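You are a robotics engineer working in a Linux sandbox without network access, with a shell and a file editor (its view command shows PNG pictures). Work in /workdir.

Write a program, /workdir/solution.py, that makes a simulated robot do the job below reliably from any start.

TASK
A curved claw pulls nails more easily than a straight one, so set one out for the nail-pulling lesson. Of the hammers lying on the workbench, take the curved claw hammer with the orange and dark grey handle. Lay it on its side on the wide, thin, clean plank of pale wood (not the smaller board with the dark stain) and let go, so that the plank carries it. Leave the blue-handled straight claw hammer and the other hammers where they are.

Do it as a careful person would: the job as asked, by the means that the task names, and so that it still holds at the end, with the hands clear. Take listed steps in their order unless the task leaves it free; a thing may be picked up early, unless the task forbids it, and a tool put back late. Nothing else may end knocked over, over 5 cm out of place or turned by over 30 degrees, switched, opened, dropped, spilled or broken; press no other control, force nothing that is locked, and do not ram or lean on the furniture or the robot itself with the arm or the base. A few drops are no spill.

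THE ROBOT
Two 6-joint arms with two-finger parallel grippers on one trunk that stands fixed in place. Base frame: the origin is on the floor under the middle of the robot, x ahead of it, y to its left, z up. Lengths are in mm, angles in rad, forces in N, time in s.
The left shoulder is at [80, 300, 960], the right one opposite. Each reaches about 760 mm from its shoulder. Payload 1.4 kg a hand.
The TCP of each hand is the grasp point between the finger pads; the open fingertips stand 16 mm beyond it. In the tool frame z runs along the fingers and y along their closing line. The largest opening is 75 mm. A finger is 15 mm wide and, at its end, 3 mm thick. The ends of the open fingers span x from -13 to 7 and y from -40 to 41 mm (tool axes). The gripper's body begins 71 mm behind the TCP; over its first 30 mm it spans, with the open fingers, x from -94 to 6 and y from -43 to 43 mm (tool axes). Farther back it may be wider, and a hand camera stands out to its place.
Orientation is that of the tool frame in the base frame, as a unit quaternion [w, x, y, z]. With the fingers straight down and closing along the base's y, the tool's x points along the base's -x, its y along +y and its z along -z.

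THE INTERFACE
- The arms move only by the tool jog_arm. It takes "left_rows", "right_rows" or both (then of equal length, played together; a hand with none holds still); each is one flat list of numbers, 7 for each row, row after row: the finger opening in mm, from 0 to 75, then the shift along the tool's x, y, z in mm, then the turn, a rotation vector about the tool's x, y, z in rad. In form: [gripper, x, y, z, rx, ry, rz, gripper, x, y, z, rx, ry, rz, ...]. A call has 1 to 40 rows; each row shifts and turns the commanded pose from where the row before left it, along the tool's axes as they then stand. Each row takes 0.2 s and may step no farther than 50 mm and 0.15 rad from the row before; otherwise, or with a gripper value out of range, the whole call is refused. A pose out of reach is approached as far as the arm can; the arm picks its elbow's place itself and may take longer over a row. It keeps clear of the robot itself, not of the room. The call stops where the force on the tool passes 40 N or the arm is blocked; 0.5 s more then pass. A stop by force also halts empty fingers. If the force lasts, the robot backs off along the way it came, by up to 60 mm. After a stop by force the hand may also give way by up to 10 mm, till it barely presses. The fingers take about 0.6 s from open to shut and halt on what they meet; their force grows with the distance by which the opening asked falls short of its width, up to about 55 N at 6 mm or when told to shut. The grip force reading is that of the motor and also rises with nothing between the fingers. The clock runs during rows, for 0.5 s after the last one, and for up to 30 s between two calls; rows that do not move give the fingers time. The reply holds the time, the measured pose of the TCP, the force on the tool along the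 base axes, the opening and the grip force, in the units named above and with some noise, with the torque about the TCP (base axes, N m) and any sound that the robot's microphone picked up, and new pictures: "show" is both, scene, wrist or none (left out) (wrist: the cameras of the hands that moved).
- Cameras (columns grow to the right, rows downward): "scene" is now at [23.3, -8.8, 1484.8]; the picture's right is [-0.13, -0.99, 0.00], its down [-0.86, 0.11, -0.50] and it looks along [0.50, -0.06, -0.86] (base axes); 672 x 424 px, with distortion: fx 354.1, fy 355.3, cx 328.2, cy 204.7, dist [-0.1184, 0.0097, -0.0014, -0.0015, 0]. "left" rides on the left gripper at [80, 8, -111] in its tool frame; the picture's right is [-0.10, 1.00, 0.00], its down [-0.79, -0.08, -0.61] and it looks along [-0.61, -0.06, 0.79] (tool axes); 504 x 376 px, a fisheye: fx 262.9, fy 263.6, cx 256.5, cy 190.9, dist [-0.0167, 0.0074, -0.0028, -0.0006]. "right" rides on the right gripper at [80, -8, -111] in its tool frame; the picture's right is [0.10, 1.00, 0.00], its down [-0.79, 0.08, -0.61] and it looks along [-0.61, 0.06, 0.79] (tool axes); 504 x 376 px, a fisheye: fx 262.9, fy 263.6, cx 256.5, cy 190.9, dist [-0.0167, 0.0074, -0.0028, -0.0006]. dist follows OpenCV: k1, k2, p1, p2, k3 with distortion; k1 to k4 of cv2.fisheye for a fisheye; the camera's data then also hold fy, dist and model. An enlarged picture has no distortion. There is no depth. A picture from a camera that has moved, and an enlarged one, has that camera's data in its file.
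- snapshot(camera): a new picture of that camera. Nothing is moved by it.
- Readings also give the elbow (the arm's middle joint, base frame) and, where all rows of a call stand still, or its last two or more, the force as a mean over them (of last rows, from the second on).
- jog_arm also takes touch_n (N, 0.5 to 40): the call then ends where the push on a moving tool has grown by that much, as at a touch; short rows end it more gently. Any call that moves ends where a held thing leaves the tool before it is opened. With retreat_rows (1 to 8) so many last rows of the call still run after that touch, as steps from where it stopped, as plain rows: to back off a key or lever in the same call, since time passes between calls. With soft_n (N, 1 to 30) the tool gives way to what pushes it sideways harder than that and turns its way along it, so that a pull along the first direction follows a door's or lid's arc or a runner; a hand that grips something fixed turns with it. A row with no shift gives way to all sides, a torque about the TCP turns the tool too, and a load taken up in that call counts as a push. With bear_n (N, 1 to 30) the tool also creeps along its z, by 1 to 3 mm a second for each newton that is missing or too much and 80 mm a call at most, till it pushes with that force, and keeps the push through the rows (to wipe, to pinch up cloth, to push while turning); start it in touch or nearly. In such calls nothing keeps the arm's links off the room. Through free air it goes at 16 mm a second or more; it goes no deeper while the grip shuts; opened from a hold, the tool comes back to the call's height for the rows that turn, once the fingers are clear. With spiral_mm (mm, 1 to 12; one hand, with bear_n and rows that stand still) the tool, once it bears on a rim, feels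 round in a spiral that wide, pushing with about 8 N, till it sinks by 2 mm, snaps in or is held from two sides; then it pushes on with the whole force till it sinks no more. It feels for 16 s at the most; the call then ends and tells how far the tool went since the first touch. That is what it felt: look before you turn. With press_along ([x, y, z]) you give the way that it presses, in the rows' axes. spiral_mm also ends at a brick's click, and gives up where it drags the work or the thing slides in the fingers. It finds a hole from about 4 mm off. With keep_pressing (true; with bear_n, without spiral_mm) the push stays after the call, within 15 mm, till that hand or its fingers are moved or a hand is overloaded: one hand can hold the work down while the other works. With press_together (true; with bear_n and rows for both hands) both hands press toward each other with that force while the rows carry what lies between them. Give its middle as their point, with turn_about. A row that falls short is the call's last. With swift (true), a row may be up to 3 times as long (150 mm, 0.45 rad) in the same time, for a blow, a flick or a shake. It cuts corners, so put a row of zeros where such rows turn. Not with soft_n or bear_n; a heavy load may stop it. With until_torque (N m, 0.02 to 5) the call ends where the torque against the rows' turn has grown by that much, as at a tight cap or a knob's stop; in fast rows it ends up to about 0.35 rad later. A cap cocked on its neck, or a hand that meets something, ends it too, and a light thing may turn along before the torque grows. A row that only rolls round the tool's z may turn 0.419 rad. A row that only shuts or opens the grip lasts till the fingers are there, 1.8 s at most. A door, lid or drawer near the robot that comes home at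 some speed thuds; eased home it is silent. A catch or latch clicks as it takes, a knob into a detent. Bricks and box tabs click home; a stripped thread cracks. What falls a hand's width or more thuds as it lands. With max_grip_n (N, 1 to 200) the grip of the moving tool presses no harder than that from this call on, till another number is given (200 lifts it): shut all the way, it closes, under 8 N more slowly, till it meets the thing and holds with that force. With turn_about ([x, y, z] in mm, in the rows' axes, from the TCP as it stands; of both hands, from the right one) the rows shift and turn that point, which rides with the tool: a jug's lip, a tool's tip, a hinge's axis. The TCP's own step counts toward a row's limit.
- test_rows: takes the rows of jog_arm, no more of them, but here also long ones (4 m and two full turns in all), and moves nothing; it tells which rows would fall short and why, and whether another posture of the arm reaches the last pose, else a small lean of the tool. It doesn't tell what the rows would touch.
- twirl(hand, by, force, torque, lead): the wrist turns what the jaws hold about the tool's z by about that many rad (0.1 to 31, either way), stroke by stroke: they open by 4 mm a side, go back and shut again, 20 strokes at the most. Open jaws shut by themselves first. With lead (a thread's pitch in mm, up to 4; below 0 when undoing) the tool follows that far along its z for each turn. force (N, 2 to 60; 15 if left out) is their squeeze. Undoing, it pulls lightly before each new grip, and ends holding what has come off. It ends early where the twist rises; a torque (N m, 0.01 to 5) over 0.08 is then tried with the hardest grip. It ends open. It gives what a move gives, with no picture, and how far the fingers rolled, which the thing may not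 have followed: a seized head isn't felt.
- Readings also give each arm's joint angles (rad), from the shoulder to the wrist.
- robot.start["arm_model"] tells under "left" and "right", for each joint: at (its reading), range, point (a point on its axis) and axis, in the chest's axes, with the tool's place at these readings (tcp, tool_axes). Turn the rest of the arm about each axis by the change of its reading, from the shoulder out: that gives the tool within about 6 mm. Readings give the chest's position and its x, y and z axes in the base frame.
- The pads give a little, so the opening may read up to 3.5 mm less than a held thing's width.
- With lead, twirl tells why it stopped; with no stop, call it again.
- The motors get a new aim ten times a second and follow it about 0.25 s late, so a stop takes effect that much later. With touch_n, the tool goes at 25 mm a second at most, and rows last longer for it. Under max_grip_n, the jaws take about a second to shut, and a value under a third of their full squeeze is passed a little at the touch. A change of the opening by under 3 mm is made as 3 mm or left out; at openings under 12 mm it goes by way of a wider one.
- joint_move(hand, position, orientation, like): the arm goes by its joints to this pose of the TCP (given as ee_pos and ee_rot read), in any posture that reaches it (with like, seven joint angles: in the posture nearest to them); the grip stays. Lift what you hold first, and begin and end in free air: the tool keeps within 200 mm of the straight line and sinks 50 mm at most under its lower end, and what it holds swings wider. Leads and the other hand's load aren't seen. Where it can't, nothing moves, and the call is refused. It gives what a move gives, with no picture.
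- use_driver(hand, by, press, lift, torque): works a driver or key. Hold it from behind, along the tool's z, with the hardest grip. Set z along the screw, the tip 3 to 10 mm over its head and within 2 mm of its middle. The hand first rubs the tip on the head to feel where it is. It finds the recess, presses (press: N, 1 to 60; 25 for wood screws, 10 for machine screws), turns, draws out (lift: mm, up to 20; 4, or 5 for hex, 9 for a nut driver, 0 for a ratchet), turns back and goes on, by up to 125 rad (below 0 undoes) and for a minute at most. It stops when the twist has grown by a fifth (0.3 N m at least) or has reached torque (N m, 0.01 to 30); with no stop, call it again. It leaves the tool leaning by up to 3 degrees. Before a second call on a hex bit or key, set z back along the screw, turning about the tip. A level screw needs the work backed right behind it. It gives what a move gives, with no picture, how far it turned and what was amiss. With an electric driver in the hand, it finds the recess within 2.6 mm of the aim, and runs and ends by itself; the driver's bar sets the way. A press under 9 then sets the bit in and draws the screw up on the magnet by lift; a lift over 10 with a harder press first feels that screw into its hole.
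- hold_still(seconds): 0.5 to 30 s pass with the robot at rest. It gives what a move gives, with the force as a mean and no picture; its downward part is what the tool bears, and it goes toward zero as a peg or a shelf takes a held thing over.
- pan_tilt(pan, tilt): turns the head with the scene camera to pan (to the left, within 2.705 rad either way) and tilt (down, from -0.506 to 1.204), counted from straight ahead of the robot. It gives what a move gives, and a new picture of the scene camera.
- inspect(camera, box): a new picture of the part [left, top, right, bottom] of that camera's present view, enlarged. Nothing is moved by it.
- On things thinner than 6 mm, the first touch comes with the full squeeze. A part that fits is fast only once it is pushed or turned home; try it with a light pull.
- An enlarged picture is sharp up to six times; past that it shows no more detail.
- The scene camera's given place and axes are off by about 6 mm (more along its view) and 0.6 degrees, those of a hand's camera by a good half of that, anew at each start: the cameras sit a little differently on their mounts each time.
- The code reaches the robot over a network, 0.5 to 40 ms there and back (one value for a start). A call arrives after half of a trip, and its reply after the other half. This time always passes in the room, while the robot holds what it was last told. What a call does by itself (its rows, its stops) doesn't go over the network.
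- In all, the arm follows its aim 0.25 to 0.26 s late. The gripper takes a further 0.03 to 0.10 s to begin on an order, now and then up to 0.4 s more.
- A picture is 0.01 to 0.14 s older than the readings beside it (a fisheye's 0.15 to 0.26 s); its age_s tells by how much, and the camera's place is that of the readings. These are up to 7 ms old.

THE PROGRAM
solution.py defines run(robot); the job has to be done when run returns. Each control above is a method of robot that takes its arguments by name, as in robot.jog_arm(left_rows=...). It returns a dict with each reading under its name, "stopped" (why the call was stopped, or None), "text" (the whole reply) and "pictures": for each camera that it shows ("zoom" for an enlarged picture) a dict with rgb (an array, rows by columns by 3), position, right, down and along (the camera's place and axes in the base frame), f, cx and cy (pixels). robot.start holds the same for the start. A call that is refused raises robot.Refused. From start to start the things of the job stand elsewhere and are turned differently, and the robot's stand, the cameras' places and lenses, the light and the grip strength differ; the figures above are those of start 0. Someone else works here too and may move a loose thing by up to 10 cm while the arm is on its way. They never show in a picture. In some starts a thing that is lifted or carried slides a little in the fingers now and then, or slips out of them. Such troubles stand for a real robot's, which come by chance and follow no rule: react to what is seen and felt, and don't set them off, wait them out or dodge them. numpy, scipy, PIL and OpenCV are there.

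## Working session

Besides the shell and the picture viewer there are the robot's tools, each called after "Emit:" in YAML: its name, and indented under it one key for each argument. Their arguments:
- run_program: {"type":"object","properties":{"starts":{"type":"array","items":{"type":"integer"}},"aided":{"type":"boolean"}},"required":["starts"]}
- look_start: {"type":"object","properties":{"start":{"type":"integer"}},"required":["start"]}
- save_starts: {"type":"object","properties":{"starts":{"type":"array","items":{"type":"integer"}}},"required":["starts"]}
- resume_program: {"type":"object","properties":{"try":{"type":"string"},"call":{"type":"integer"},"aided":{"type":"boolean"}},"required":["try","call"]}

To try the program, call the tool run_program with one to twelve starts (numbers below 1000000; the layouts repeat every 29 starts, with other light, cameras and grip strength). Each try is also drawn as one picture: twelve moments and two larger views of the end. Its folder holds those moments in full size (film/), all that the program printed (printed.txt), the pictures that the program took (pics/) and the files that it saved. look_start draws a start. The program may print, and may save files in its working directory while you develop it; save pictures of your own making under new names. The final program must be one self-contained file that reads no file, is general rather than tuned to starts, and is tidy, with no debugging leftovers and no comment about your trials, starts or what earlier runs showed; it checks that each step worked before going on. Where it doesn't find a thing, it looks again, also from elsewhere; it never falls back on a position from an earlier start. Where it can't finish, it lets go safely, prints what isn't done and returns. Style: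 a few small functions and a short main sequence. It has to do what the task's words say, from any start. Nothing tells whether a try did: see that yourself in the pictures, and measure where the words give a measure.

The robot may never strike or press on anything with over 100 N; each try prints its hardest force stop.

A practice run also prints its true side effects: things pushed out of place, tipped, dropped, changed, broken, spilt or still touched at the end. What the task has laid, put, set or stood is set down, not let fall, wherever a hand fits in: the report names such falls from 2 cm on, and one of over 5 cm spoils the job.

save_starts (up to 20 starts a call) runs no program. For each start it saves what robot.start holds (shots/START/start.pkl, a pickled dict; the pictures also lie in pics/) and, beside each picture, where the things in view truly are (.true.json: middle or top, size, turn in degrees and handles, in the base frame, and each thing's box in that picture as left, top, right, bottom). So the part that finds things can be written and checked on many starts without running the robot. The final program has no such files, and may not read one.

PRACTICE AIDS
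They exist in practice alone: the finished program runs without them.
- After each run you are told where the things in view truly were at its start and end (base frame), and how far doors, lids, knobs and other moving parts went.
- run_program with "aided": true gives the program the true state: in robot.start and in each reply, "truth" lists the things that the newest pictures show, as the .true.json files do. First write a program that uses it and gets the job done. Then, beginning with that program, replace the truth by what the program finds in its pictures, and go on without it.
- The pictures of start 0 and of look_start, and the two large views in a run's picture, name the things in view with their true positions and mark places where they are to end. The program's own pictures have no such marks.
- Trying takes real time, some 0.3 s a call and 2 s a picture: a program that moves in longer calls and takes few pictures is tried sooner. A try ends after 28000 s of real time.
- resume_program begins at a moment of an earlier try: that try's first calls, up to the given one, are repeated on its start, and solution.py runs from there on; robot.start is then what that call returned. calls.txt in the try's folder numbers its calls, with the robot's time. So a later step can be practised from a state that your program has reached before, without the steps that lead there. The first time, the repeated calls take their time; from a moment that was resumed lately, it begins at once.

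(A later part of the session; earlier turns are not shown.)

View /workdir/runs/009_start1/film.png

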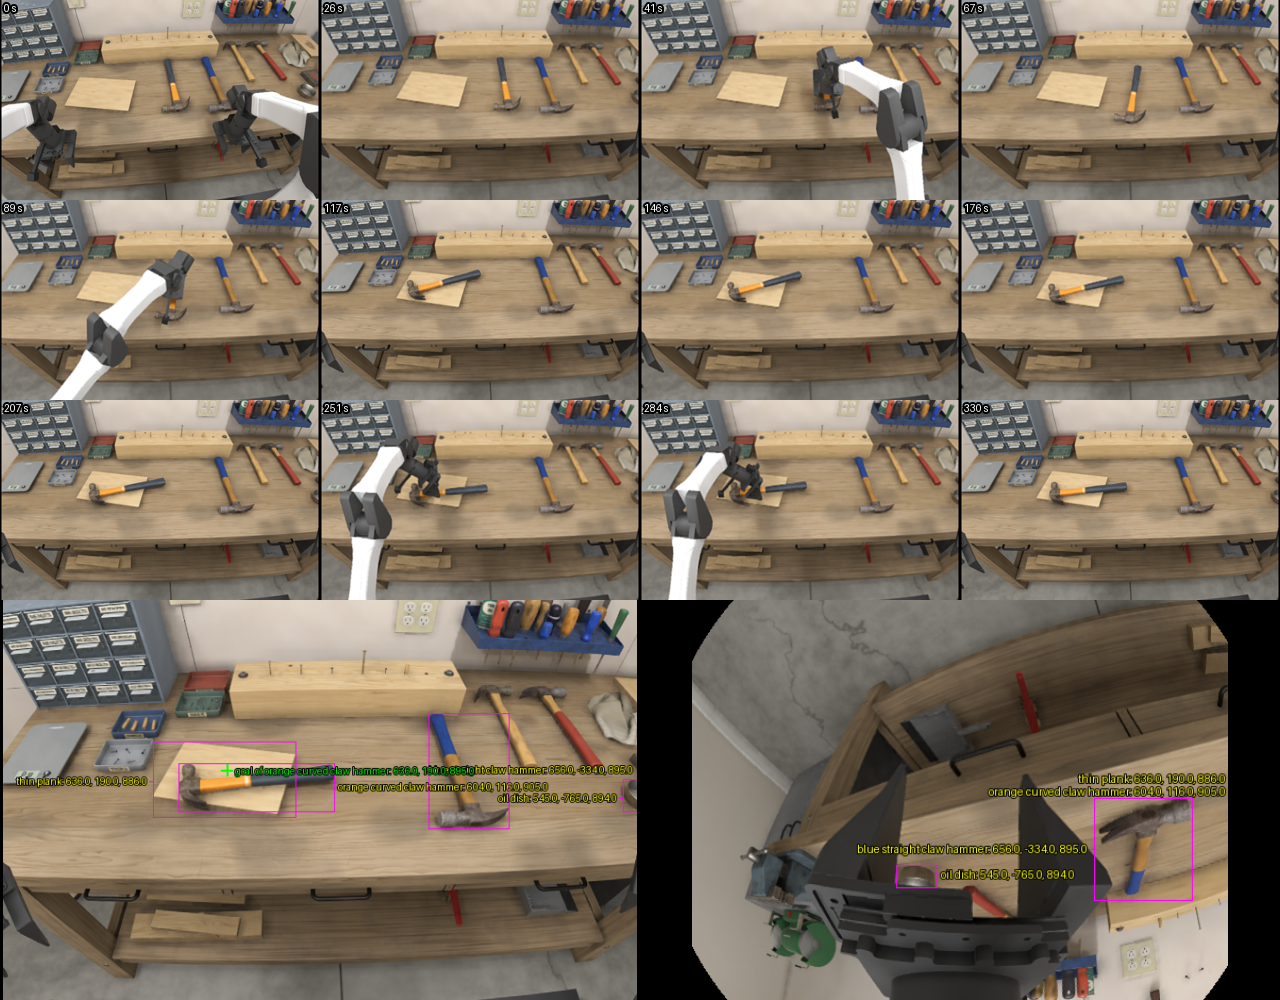

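```bash
cd /workdir; cat dev/sol.py
```

```text
"""Lay the claw hammer with the orange and grey handle on its side on the pale plank.

Lengths are in mm, angles in rad. A flat pose is (x, y, yaw) in the base frame. The hammer's
pose is that of its balance point, with the yaw pointing from the head along the handle.
A hand's pose is (x, y, z, yaw, tilt, lean): the fingers tilt from straight down toward the yaw,
and lean sideways from there.
"""
import cv2
import numpy as np
from scipy.spatial.transform import Rotation

BENCH = 880.0
PLANK_HALF = np.array([140.0, 90.0])
PLANK_THICK = 12.0

# The hammer, in its own frame.
COLLAR = -30.0                      # where the orange shaft leaves the head
HEAD = np.array([[-75, -55], [-75, 55], [-20, -60], [-20, 60]], float)
MIDDLE = np.array([[86.0, 0.0]])
SPINE = np.array([[a, 0.0] for a in range(-78, 253, 5)])
BODY_RADIUS = 17.0                  # circles of this radius about BODY cover the hammer
BODY = np.array([[a, 0] for a in range(-42, 240, 20)] + [[-63, b] for b in range(-45, 46, 15)]
                + [[-30, -48], [-30, 48]], float)
WEIGHT = 6.9                        # N

# The arms.
UP = np.array([0.0, 0.0, 1.0])
UPPER_ARM, FOREARM = 264.0, 252.2
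STIFFNESS = (80e3, 80e3, 10e3, 10e3)    # N mm / rad: shoulder, elbow, wrist pitch, wrist yaw
TILTS = np.radians([12, 18, 24, 30, 36, 41])    # more would bring the hand camera to the bench
LEANS = np.array([0.0, -0.17, 0.17])            # a sideways lean adds reach when setting down
TIP = 17.0                          # height of the TCP when the fingertips touch
CARRY, HOVER = 40.0, 52.0           # heights of the laden and of the empty hand on their way
BACK = 24.0                         # a raised hand keeps this much nearer to its base, for reach
OPEN = 66.0
MAX_MOVES = 10
REGRASP = 30.0                      # a change of hands weighs as much as this overhang

# The grid on which pictures are laid flat.
CELL = 2.0
CORNER = np.array([200.0, -750.0])
GRID = CORNER + CELL * np.moveaxis(np.mgrid[:420, :750], 0, -1)
HEAD_AIMS = ((0.0, 0.85), (-0.35, 0.9), (0.35, 0.9), (0.0, 1.05), (0.0, 0.7))


# ---------------------------------------------------------------- plane geometry

def wrap(angle):
    return (angle + np.pi) % (2 * np.pi) - np.pi


def unit(v):
    return v / np.linalg.norm(v, axis=-1, keepdims=True)


def lack(value, wanted):
    return np.maximum(wanted - value, 0)


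def combos(*axes):
    return np.stack(np.meshgrid(*axes, indexing="ij"), -1).reshape(-1, len(axes))


def points_at(poses, local):
    """Where the local points of a thing lie, for one flat pose or many."""
    x, y, yaw = np.moveaxis(np.asarray(poses)[..., None], -2, 0)
    a, b = np.asarray(local, float).T
    cos, sin = np.cos(yaw), np.sin(yaw)
    return np.stack([x + a * cos - b * sin, y + a * sin + b * cos], -1)


def inset(plank, points):
    """How far the points lie inside the plank's edge; below 0 outside."""
    cos, sin = np.cos(plank[2]), np.sin(plank[2])
    return (PLANK_HALF - abs((points - plank[:2]) @ [[cos, -sin], [sin, cos]])).min(-1)


def margins(hammer, plank):
    """How far the hammer's head and its middle lie inside the plank's edge."""
    return [inset(plank, points_at(hammer, part)).min(-1) for part in (HEAD, MIDDLE)]


def level_under(pose, plank):
    return BENCH + PLANK_THICK * (inset(plank, pose[..., :2]) > 0)


def cells(image, points):
    """The values of a grid image at the points."""
    index = np.rint((points - CORNER) / CELL).astype(int)
    return image[index[..., 0].clip(0, image.shape[0] - 1), index[..., 1].clip(0, image.shape[1] - 1)]


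# ---------------------------------------------------------------- seeing

def project(picture, points):
    """The pixels at which a camera shows these points."""
    x, y, z = ((points - picture["position"]) @ picture[axis] for axis in ("right", "down", "along"))
    k = picture["dist"]
    if picture["model"] == "fisheye":
        radius = np.hypot(x, y) + 1e-9
        angle = np.arctan2(radius, z)
        scale = angle * np.polyval([*k[::-1], 1], angle ** 2) / radius
        u, v = x * scale, y * scale
    else:
        x, y = x / np.maximum(z, 1), y / np.maximum(z, 1)
        r2 = np.minimum(x * x + y * y, 3)
        scale = np.polyval([k[4], k[1], k[0], 1], r2)
        u = x * scale + 2 * k[2] * x * y + k[3] * (r2 + 2 * x * x)
        v = y * scale + 2 * k[3] * x * y + k[2] * (r2 + 2 * y * y)
    return np.stack([picture["f"] * u + picture["cx"], picture["fy"] * v + picture["cy"]], -1)


class TopView:
    """A picture laid flat at a height, its colours as log ratios to the wood around a place."""

    def __init__(self, picture, height, around=(570, 0), extent=(170, 380)):
        pixels = project(picture, np.dstack([GRID, np.full(GRID.shape[:2], height)])).astype(np.float32)
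        smooth = cv2.GaussianBlur(picture["rgb"].astype(np.float32), (0, 0), 0.7)
        rgb = cv2.remap(smooth, pixels, None, cv2.INTER_LINEAR)
        self.seen = rgb.max(-1) > 6
        red, green, blue = np.moveaxis(np.log(rgb + 4), -1, 0)
        near = self.seen & (abs(GRID - around) < extent).all(-1)
        self.light, self.red, self.yellow = (
            layer - (np.median(layer[near]) if near.any() else 0)
            for layer in ((red + green) / 2, red - green, green - blue))
        self.orange = (self.red + self.yellow + self.light / 2 > 0.58) & (self.yellow > 0.25)
        self.grey = (self.seen & (self.light < -0.25) & (self.red > -0.45)
                     & (self.yellow < -0.12) & (self.yellow > -0.62))


def find_hammer(view):
    """The pose of the orange shaft that runs on into a dark grey grip, or None."""
    mask = cv2.morphologyEx(view.orange.astype(np.uint8), cv2.MORPH_OPEN, np.ones((3, 3), np.uint8))
    count, labels, stats, _ = cv2.connectedComponentsWithStats(mask)
    grip = combos(np.arange(100, 210, 4), [-5, 0, 5])
    best, found = 0.65, None
    for label in range(1, count):
        if not 1000 < stats[label, cv2.CC_STAT_AREA] * CELL ** 2 < 5000:
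            continue
        blob = GRID[labels == label]
        centre = blob.mean(0)
        spread, axes = np.linalg.eigh(np.cov(blob.T))
        if spread[1] < 4 * spread[0]:
            continue
        for axis in (axes[:, 1], -axes[:, 1]):
            collar = np.percentile((blob - centre) @ axis, 2) - CELL
            pose = np.array([*(centre + (collar - COLLAR) * axis), np.arctan2(axis[1], axis[0])])
            greyness = cells(view.grey, points_at(pose, grip)).mean()
            if greyness > best:
                best, found = greyness, pose
    return found


def plank_fit(view, poses, gap):
    """For each pose, the share of the plank's outline at which wood steps up to paler wood."""
    wood = view.seen & (abs(view.red) < 0.13) & (abs(view.yellow) < 0.15)
    light = np.where(wood, view.light, np.nan)
    ends, sides = combos([-1, 1], np.linspace(-0.8, 0.8, 9)), combos(np.linspace(-0.88, 0.88, 14), [-1, 1])
    rim = np.vstack([ends, sides])
    inner, outer = (cells(light, points_at(poses, rim * PLANK_HALF + way * gap * np.trunc(rim)))
                    for way in (-1, 1))
    pale = inner > 0.02
    return np.nan_to_num(np.clip((inner - outer) / 0.25, -1, pale)).mean(-1)


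def find_plank(view):
    """The pose that fits the plank's outline best, and how well it fits (1 at best)."""
    poses = combos(np.arange(330, 820, 12), np.arange(-450, 500, 12), np.arange(0, np.pi, 0.105))
    steps = combos(*[np.arange(-4, 5)] * 3) * [1, 1, 0.009]
    best = poses[plank_fit(view, poses, 13).argmax()]
    for size, gap in ((3, 7), (1, 3)):
        poses = best + size * steps
        fit = plank_fit(view, poses, gap)
        best = poses[fit > fit.max() - 0.02].mean(0)
    return best, plank_fit(view, best, 6)


def distance_inside(mask):
    return CELL * cv2.distanceTransform(mask.astype(np.uint8), cv2.DIST_L2, 5)


class Bench:
    """What one picture tells: the hammer, the plank, and the room that other things leave."""

    def __init__(self, picture):
        view = TopView(picture, BENCH + PLANK_THICK)
        self.plank, fit = find_plank(view)
        self.hammer = find_hammer(TopView(picture, BENCH + 20))
        self.complete = fit > 0.55 and self.hammer is not None
        if not self.complete:
            return
        own = np.ones(GRID.shape[:2], np.uint8)
        for point in points_at(self.hammer, BODY):
            own[tuple(np.rint((point - CORNER) / CELL).astype(int).clip(0, np.array(own.shape) - 1))] = 0
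        own = (distance_inside(own) < BODY_RADIUS + 22) | (inset(self.plank, GRID) > -12)
        if level_under(self.hammer, self.plank) > BENCH:
            raised = find_hammer(TopView(picture, BENCH + PLANK_THICK + 20))
            self.hammer = self.hammer if raised is None else raised

        red, yellow = (cv2.blur(layer, (5, 5)) for layer in (view.red, view.yellow))
        bare = view.seen & (abs(red) < 0.09) & (yellow > -0.11) & (yellow < 0.055) & (view.light > -0.5)
        bare = cv2.medianBlur((bare | own).astype(np.uint8), 7)
        labels = cv2.connectedComponents(bare)[1]
        top = labels == cells(labels, self.plank[:2])
        front = GRID[np.argmax(top[:, abs(GRID[0, :, 1]) < 350].mean(1) > 0.7), 0, 0]
        self.footing = distance_inside(top)
        self.room = distance_inside(top | (GRID[..., 0] < front + 20))

    def clearance(self, poses):
        """The gap between a hammer at these poses and all other things but the plank."""
        return cells(self.room, points_at(poses, BODY)).min(-1) - BODY_RADIUS

    def carries_hammer(self):
        head, middle = margins(self.hammer, self.plank)
        return head > -14 and middle > 14


def survey(robot):
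    """Look over the bench, with the head aimed elsewhere until hammer and plank both show."""
    for pan, tilt in HEAD_AIMS:
        bench = Bench(robot.pan_tilt(pan=pan, tilt=tilt)["pictures"]["scene"])
        if bench.complete:
            return bench
    return None


# ---------------------------------------------------------------- the arms

def hand_axes(yaw, tilt, lean=0.0):
    """The tool's axes (as columns) for a hand's yaw, tilt and lean."""
    ahead = np.stack([np.cos(yaw), np.sin(yaw), np.zeros_like(yaw)], -1)
    y = np.cos(lean) * np.cross(UP, ahead) + np.sin(lean) * UP
    z = np.sin(tilt) * ahead - np.cos(tilt) * np.cross(ahead, y)
    return np.stack([np.cross(y, z), y, z], -1)


class Linkage:
    """Where an arm's joints lie when its TCP is at this place with these axes."""

    def __init__(self, base, tcp, axes):
        self.tcp, self.axes = tcp, axes
        self.wrist = tcp - 44 * axes[..., 0] - 166.6 * axes[..., 2]
        out = unit((self.wrist - base) * [1, 1, 0])
        self.pitch_axis = np.cross(UP, out)
        self.yaw_axis = unit(np.cross(axes[..., 2], self.pitch_axis))
        self.link = np.cross(self.pitch_axis, self.yaw_axis)
        self.shoulder = base + 20 * out
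        self.knuckle = self.wrist - 73.9 * self.link
        line = self.knuckle - self.shoulder
        self.span = np.linalg.norm(line, axis=-1, keepdims=True)
        along = (self.span ** 2 + UPPER_ARM ** 2 - FOREARM ** 2) / (2 * self.span)
        rise = np.sqrt(np.maximum(UPPER_ARM ** 2 - along ** 2, 0))
        self.elbow = self.shoulder + (along * line + rise * np.cross(line, self.pitch_axis)) / self.span

    def slack(self):
        """About how many mm the pose keeps from the limits of stretch, wrist bend and roll."""
        bend = np.arccos((unit(self.knuckle - self.elbow) * self.link).sum(-1).clip(-1, 1))
        roll = np.arccos((-self.yaw_axis * self.axes[..., 0]).sum(-1).clip(-1, 1))
        return np.min([511 - self.span[..., 0], 150 * (1.74 - bend), 150 * (1.95 - roll)], 0)

    def sag(self, weight):
        """The shift and the turn by which the soft joints give way to a weight at the TCP."""
        joints = ((self.shoulder, self.pitch_axis), (self.elbow, self.pitch_axis),
                  (self.knuckle, self.pitch_axis), (self.wrist, self.yaw_axis))
        shift, turn = np.zeros(3), np.zeros(3)
        for (point, axis), stiffness in zip(joints, STIFFNESS):
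            lever = np.cross(axis, self.tcp - point)
            angle = -weight * lever[2] / stiffness
            shift, turn = shift + angle * lever, turn + angle * axis
        return shift, turn


class Arm:
    """One arm. It keeps track of the commanded pose, which the soft joints only come near."""

    def __init__(self, robot, name, side):
        self.robot, self.name, self.side = robot, name, side
        self.base = np.array(robot.start["chest position"]) + [60, 300 * side, 0]
        self.reply = robot.start
        self.opening = OPEN
        self.resync()

    def reading(self, key):
        return np.array(self.reply[f"{self.name}_{key}"], float)

    def resync(self):
        """Take the hand as unladen and as commanded to where it reads."""
        turn = Rotation.from_quat(np.roll(self.reading("ee_rot"), -1))
        self.aim = self.reading("ee_pos"), turn.as_matrix()
        yaw, lean, pitch = turn.as_euler("ZXY")
        self.pose, self.load = np.array([*self.aim[0], yaw, wrap(np.pi - pitch), lean]), 0.0

    def drawn_back(self, poses, by):
        """Flat poses or points, shifted toward this arm's base."""
        return poses + by * unit((self.base - poses) * [1, 1, 0])

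    def slack(self, poses, level, tilt, lean=0.0):
        """The reach to spare for working at flat poses on this level, and for hovering there."""
        axes = hand_axes(poses[..., 2], tilt, lean)
        tcp = poses * [1, 1, 0] + (level + TIP) * UP
        raised = self.drawn_back(tcp, BACK) + HOVER * UP
        return np.minimum(*(Linkage(self.base, point, axes).slack() for point in (tcp, raised)))

    def send(self, rows, **options):
        """Play the rows; False if the call was stopped."""
        self.reply = self.robot.jog_arm(**{f"{self.name}_rows": np.ravel(rows).tolist()}, **options)
        if self.reply["stopped"]:
            self.resync()
        return not self.reply["stopped"]

    def glide(self, spot, height, tilt, lean=0.0, load=None, speed=110.0, **options):
        """Ease to a flat pose at a height, aiming off by the sag of the load (N) borne there."""
        start = np.array([*self.pose, self.load])
        end = np.array([*spot[:2], height, wrap(spot[2]), tilt, lean, self.load if load is None else load])
        way = end - start
        length = np.linalg.norm(way[:3]) + 180 * np.linalg.norm(way[3:6]) + 7 * abs(way[6])
        count = int(min(3 + np.ceil(length / speed / 0.2), 40))
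        rows = []
        for share in (1 - np.cos(np.pi * np.arange(1, count + 1) / count)) / 2:
            tcp, angles, weight = np.split(start + share * way, [3, 6])
            axes = hand_axes(*angles)
            shift, turn = Linkage(self.base, tcp, axes).sag(weight[0])
            place, frame = self.aim
            self.aim = tcp - shift, Rotation.from_rotvec(-turn).as_matrix() @ axes
            rows.append([self.opening, *(self.aim[0] - place) @ frame,
                         *Rotation.from_matrix(frame.T @ self.aim[1]).as_rotvec()])
        self.pose, self.load = end[:6], end[6]
        return self.send(rows, **options)

    def set_opening(self, opening, **options):
        self.opening = opening
        return self.send([[opening, 0, 0, 0, 0, 0, 0]] * 2, **options)

    def holds(self):
        return self.opening == 0 and 17 < self.reading("grip_width") < 38

    def park(self):
        """Out to the side, clear of the bench and of the head camera's view."""
        self.glide([225, 480 * self.side, 0.6 * self.side], BENCH + 130, 0.2, speed=140)


# ---------------------------------------------------------------- planning

def route(arm, bench, start, end):
    """Flat poses that take the lifted hammer past the other things to the end, or None."""
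    first, last = arm.drawn_back(start, BACK), arm.drawn_back(end, BACK / 2)
    for detour in (0, 40, 80):
        bend = arm.drawn_back((first + last) / 2, detour)
        path = np.vstack([np.linspace(first, bend, 15), np.linspace(bend, last, 15)])
        if bench.clearance(path).min() > 0 and cells(bench.footing, path[:, :2]).min() > 30:
            return [first, bend, last] if detour else [first, last]
    return None


def plank_spots(bench):
    """Poses in which the plank carries the hammer, and their costs: little should hang over."""
    local = combos(np.arange(-90, 91, 5), np.arange(-60, 61, 5), np.radians(np.arange(0, 360, 5)))
    spots = np.column_stack([points_at(bench.plank, local[:, :2]), wrap(local[:, 2] + bench.plank[2])])
    head, middle = margins(spots, bench.plank)
    fits = (head > -3) & (middle > 25)
    spots, head, middle = spots[fits], head[fits], middle[fits]
    overhang = 5 * (inset(bench.plank, points_at(spots, SPINE)) < 0).sum(-1)
    gap = bench.clearance(spots)
    cost = (overhang + 3 * lack(head, 20) + 0.7 * lack(middle, 80) + 2 * lack(middle, 45)
            + 2 * lack(gap, 15))
    return spots[gap > 0], cost[gap > 0]


def bench_spots(bench):
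    """Poses on the bare bench at which the hammer can change hands, and their costs."""
    spots = combos(np.arange(340, 660, 15), np.arange(-300, 301, 15), np.radians(np.arange(-100, 101, 10)))
    body = points_at(spots, BODY)
    gap = np.minimum(cells(bench.footing, body), -inset(bench.plank, body)).min(-1) - BODY_RADIUS
    way = np.linalg.norm((spots - bench.hammer) * [1, 1, 150], axis=-1)
    cost = REGRASP + 1.5 * lack(gap, 35) + 0.03 * way
    return spots[gap > 14], cost[gap > 14]


def strain(slack):
    """The cost of working close to an arm's limits."""
    return np.where(slack > 0, 1.2 * lack(slack, 15), np.inf)


def laying_costs(arm, spots, level, tilt):
    """The cost of laying the hammer at the spots, for each of the leans."""
    return np.array([strain(arm.slack(spots, level, tilt, lean)) + 220 * abs(lean) for lean in LEANS])


def grips_for(arms, bench):
    """The ways to take the hammer where it lies, as (arm, tilt, cost)."""
    level = level_under(bench.hammer, bench.plank)
    grips = [(arm, tilt, strain(arm.slack(bench.hammer, level, tilt)) + 15 * tilt ** 2)
             for arm in arms for tilt in TILTS]
    return [grip for grip in grips if np.isfinite(grip[2])]


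def cheapest(arm, bench, start, spots, costs):
    """The cost and the pose of the cheapest spot to which a route leads."""
    for index in np.argsort(costs)[:150]:
        if np.isfinite(costs[index]) and route(arm, bench, start, spots[index]):
            return costs[index], spots[index]
    return np.inf, None


def plan(arms, bench, grips):
    """The next move as (arm, tilt, target), or None.

    One of the grips lays the hammer on the plank, or, where another arm or tilt does that much
    better, on the bench within the reach of that one.
    """
    finals, final_costs = plank_spots(bench)
    totals = {(arm, tilt): final_costs + laying_costs(arm, finals, BENCH + PLANK_THICK, tilt).min(0)
              for arm in arms for tilt in TILTS}
    moves = [(np.inf, None)]
    for arm, tilt, extra in grips:
        cost, spot = cheapest(arm, bench, bench.hammer, finals, totals[arm, tilt])
        moves.append((cost + extra, (arm, tilt, spot)))

    stops, stop_costs = bench_spots(bench)
    for (taker, next_tilt), costs in totals.items():
        if costs.min(initial=np.inf) + REGRASP >= min(move[0] for move in moves):
            continue
        taking = stop_costs + strain(taker.slack(stops, BENCH, next_tilt) - 15) + 15 * next_tilt ** 2
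        for arm, tilt, extra in grips:
            cost, stop = cheapest(arm, bench, bench.hammer, stops, taking + strain(arm.slack(stops, BENCH, tilt)))
            if stop is not None:
                moves.append((extra + cost + cheapest(taker, bench, stop, finals, costs)[0], (arm, tilt, stop)))
    return min(moves, key=lambda move: move[0])[1]


# ---------------------------------------------------------------- handling

def apart(first, second):
    """The distance and the angle between two flat poses."""
    return np.linalg.norm(first[:2] - second[:2]), abs(wrap(first[2] - second[2]))


def sight_hammer(arm, expected, level):
    """The hammer's pose in the hand camera's newest picture, if it lies about where expected."""
    seen = find_hammer(TopView(arm.reply["pictures"][arm.name], level + 24, expected[:2], 130))
    if seen is None:
        return None
    distance, angle = apart(seen, expected)
    return seen if distance < 35 and angle < 0.3 else None


def take(arm, bench, tilt):
    """Grip the hammer at its balance point. Gives the flat pose of the hand, or None."""
    level = level_under(bench.hammer, bench.plank)
    touch, spot = level + TIP, bench.hammer
    for back, height in ((BACK, HOVER), (BACK / 3, 33)):
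        arm.glide(arm.drawn_back(spot, back), touch + height, tilt, show="wrist")
        spot = sight_hammer(arm, spot, level)
        if spot is None:
            print("The hammer isn't where it was seen.")
            return None
    arm.glide(spot, touch + 22, tilt)
    arm.glide(spot, touch - 16, tilt, speed=35)
    contact = arm.reading("ee_pos")[2]
    if contact > touch + 13:
        print("The fingers came down on something.")
        return None
    arm.glide(spot, contact + 8, tilt, speed=50)
    arm.set_opening(0, show="wrist")
    if not arm.holds():
        print("The fingers missed the handle.")
        return None
    return np.array([*arm.reading("ee_pos")[:2], spot[2]])


def moved_plank(arm, plank):
    """The plank's pose in the head camera's newest picture, if it lies elsewhere now."""
    view = TopView(arm.reply["pictures"]["scene"], BENCH + PLANK_THICK)
    pose, fit = find_plank(view)
    return pose if fit > max(0.4, plank_fit(view, plank, 6) + 0.15) else None


def carry(arms, arm, bench, tilt, target, offset):
    """Lift the hammer and take it low over the bench to the target, or to a new one if the plank
    has been moved. Gives the pose and the lean for laying it down, or None if it slipped out.

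    offset leads from the head camera's figures to those of the arm.
    """
    height = arm.reading("ee_pos")[2] - level_under(bench.hammer, bench.plank)
    arm.glide(bench.hammer + offset, arm.reading("ee_pos")[2] + 6, tilt, load=WEIGHT, speed=50)
    for _ in range(4):
        lean = LEANS[laying_costs(arm, target, level_under(target, bench.plank), tilt).argmin()]
        path = route(arm, bench, bench.hammer, target)
        for pose in path:
            last = pose is path[-1]
            if arm.holds():
                arm.glide(pose + offset, BENCH + height + CARRY, tilt, lean * last, speed=70,
                          show="both" if last else "none")
        if not arm.holds():
            return None
        plank = moved_plank(arm, bench.plank)
        if plank is None:
            break
        print("The plank has been moved.")
        bench.plank, bench.hammer = plank, path[-1]
        move = plan(arms, bench, [(arm, tilt, 0)])
        if move is None:
            target = bench.hammer
            break
        target = move[2]
    return target + offset, level_under(target, bench.plank) + height, lean


def lay_down(arm, spot, height, tilt, lean):
    """Lower the hammer until the wood below has taken over its weight."""
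    arm.glide(spot, height + 16, tilt, lean, speed=40)
    spot = spot + np.clip([*(spot[:2] - arm.reading("ee_pos")[:2]), 0], -6, 6) / 2
    for z, load in ((height - 2, None), (height - 6, 0.0)):
        if arm.holds():
            arm.glide(spot, z, tilt, lean, load=load, speed=35)


def withdraw(arm):
    """Open the fingers, rise from between the things and park."""
    x, y, z, yaw, tilt, lean = arm.pose
    if arm.opening != OPEN:
        arm.set_opening(OPEN)
    height = BENCH + PLANK_THICK + TIP + HOVER
    arm.glide(arm.drawn_back(np.array([x, y, yaw]), BACK), height, tilt, lean, load=0.0, speed=60)
    arm.park()


def move_hammer(arms, bench, arm, tilt, target):
    """One pick and place; whatever comes of it, the hand ends empty and parked."""
    hand = take(arm, bench, tilt)
    if hand is not None:
        laying = carry(arms, arm, bench, tilt, target, hand - bench.hammer)
        if laying is None:
            print("The hammer slipped out of the fingers.")
        else:
            lay_down(arm, *laying[:2], tilt, laying[2])
    withdraw(arm)


def run(robot):
    arms = [Arm(robot, "left", 1), Arm(robot, "right", -1)]
    for arm in arms:
        arm.park()
    for moves_left in range(MAX_MOVES, -1, -1):
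        bench = survey(robot)
        if bench is None:
            print("Not done: the hammer or the plank can't be found.")
            return
        if bench.carries_hammer():
            print("Done: the hammer lies on the plank.")
            return
        move = plan(arms, bench, grips_for(arms, bench))
        if move is None or not moves_left:
            print("Not done: the hammer can't be brought onto the plank.")
            return
        move_hammer(arms, bench, *move)
```

```bash
cd /workdir; cat dev/logger.py; ls runs; cat dev/tplan.py
```

```text
# ---- development logger
import pickle as _pk
np.set_printoptions(precision=1, suppress=True, linewidth=220)
_LOG = []
_out = open('log.txt', 'w')
def _p(*a):
    print(*a, file=_out, flush=True)
def _truth(r):
    d = {x['name'][:4]: x for x in r.get('truth', [])}
    o = ''
    if 'oran' in d:
        h = d['oran']; y = np.radians(h['yaw'] + 90)
        o += f" H {np.array(h['centre'][:2]) - 86.5 * np.array([np.cos(y), np.sin(y)])} z{h['centre'][2]:.0f} yaw {h['yaw'] + 90:.0f} tilt {h['tilt']} foot {h['foot_top_z'][0]:.0f}"
    if 'thin' in d:
        h = d['thin']; o += f" P {h['centre'][:2]} {h['yaw']:.0f}"
    return o
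_send = Arm.send
def _lsend(self, rows, **o):
    want = self.pose.copy(); load = self.load
    ok = _send(self, rows, **o)
    r = self.reply
    R = Rotation.from_quat(np.roll(self.reading('ee_rot'), -1)).as_matrix()
    _p(f"{r['clock']:5.1f} {self.name[0]} to {want[:3]} {np.degrees(want[3:])} L{load:.0f} err {self.reading('ee_pos') - want[:3]} {np.degrees(Rotation.from_matrix(R @ hand_axes(*want[3:]).T).as_rotvec())} Fz {self.reading('force')[2]} w {self.reading('grip_width')}", (r['stopped'] or ''), _truth(r) if r['pictures'] else '', [l for l in r['text'].split('\n') if 'sound' in l or 'heard' in l or 'short' in l] or '')
    _LOG.append((self.name, want, load, r))
    return ok
Arm.send = _lsend
def _wrap(name, fmt):
    f = globals()[name]
    def g(*a, **k):
        v = f(*a, **k); _p('   ', name, fmt(v, *a)); return v
    globals()[name] = g
_d = lambda p: None if p is None else p * [1, 1, 57.3]
_wrap('survey', lambda b, r: b and f"hammer {_d(b.hammer)} plank {_d(b.plank)} margins {np.array(margins(b.hammer, b.plank))}")
_wrap('plan', lambda m, *a: m and f"{m[0].name} {np.degrees(m[1]):.0f} {_d(m[2])} margins {np.array(margins(m[2], a[1].plank))}")
_wrap('sight_hammer', lambda p, *a: _d(p))
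_wrap('find_plank', lambda v, *a: f"{_d(v[0])} fit {v[1]:.2f}")
_run = run
def run(robot):
    _p('start', _truth(robot.start))
    pt = robot.pan_tilt
    def pan_tilt(**k):
        r = pt(**k); _LOG.append(('scene', None, 0, r)); _p(f"{r['clock']:5.1f} look", _truth(r)); return r
    robot.pan_tilt = pan_tilt
    try:
        _run(robot)
    finally:
        _pk.dump(_LOG, open('log.pkl', 'wb'))
003_start0
004_start0
005_start0
006_start0
009_start1
009_start5
import sys, pickle, json, time, copy; sys.path.insert(0,'dev')
from sol import *
import sol
np.set_printoptions(precision=0, suppress=True, linewidth=200)
class R: pass
def synth(i, dh=(0,0,0), dp=(0,0,0)):
    """Bench built from the true layout, with obstacles as the top view shows them."""
    s=pickle.load(open(f'shots/{i}/start.pkl','rb'))
    t={x['name']:x for x in json.load(open(f'shots/{i}/pics/000_scene.true.json'))['things']}
    c=np.array(t['orange curved claw hammer']['centre'][:2]); b=Bench.__new__(Bench)
    b.hammer=np.array([c[0]-86.5,c[1],0])+dh; b.plank=np.array(t['thin plank']['centre'][:2]+[np.radians(t['thin plank']['yaw'])])+dp
    X,Y=np.moveaxis(GRID-c,-1,0)
    box=lambda x0,x1,y0,y1:(X>x0)&(X<x1)&(Y>y0)&(Y<y1)
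    obst=box(163,900,-330,375)|box(165,900,390,520)|box(-20,150,508,650)|box(-190,170,-225,-182)|box(-200,-130,-285,-122)|box(-100,900,-900,-340)|box(-150,900,680,999)
    own=np.ones(X.shape,np.uint8)
    for p in points_at(b.hammer,BODY): own[tuple(np.rint((p-CORNER)/CELL).astype(int))]=0
    own=(distance_inside(own)<BODY_RADIUS+22)|(inset(b.plank,GRID)>-12)
    top=((X>-282)&~obst)|own
    b.footing=distance_inside(top); b.room=distance_inside(top|(X<-262))
    r=R(); r.start=s
    return b,[Arm(r,'left',1),Arm(r,'right',-1)],obst,X
def sim(b,arms):
    out=''
    for leg in range(3):
        m=plan(arms,b,grips_for(arms,b))
        if m is None: return out+' NONE',None
        arm,tilt,spot=m
        out+=f' | {arm.name[0]} t{np.degrees(tilt):.0f} {spot*[1,1,57.3]} r{len(route(arm,b,b.hammer,spot))}'
        b.hammer=spot
        if b.carries_hammer():
            ov=5*(inset(b.plank,points_at(spot,SPINE))<0).sum()
            return out+f' over {ov} margins {np.array(margins(spot,b.plank))} dev {np.degrees(wrap(2*(spot[2]-b.plank[2]))/2):.0f} gap {b.clearance(spot):.0f} lean {LEANS[laying_costs(arm,spot,892,tilt).argmin()]} slack {max(arm.slack(spot,892,tilt,l) for l in LEANS):.0f}',ov
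    return out+' LOOP',None
if __name__=='__main__':
    for i in range(29):
        b,arms,_,_=synth(i); t0=time.time(); print(i,sim(b,arms)[0],f'{time.time()-t0:.1f}s')
```

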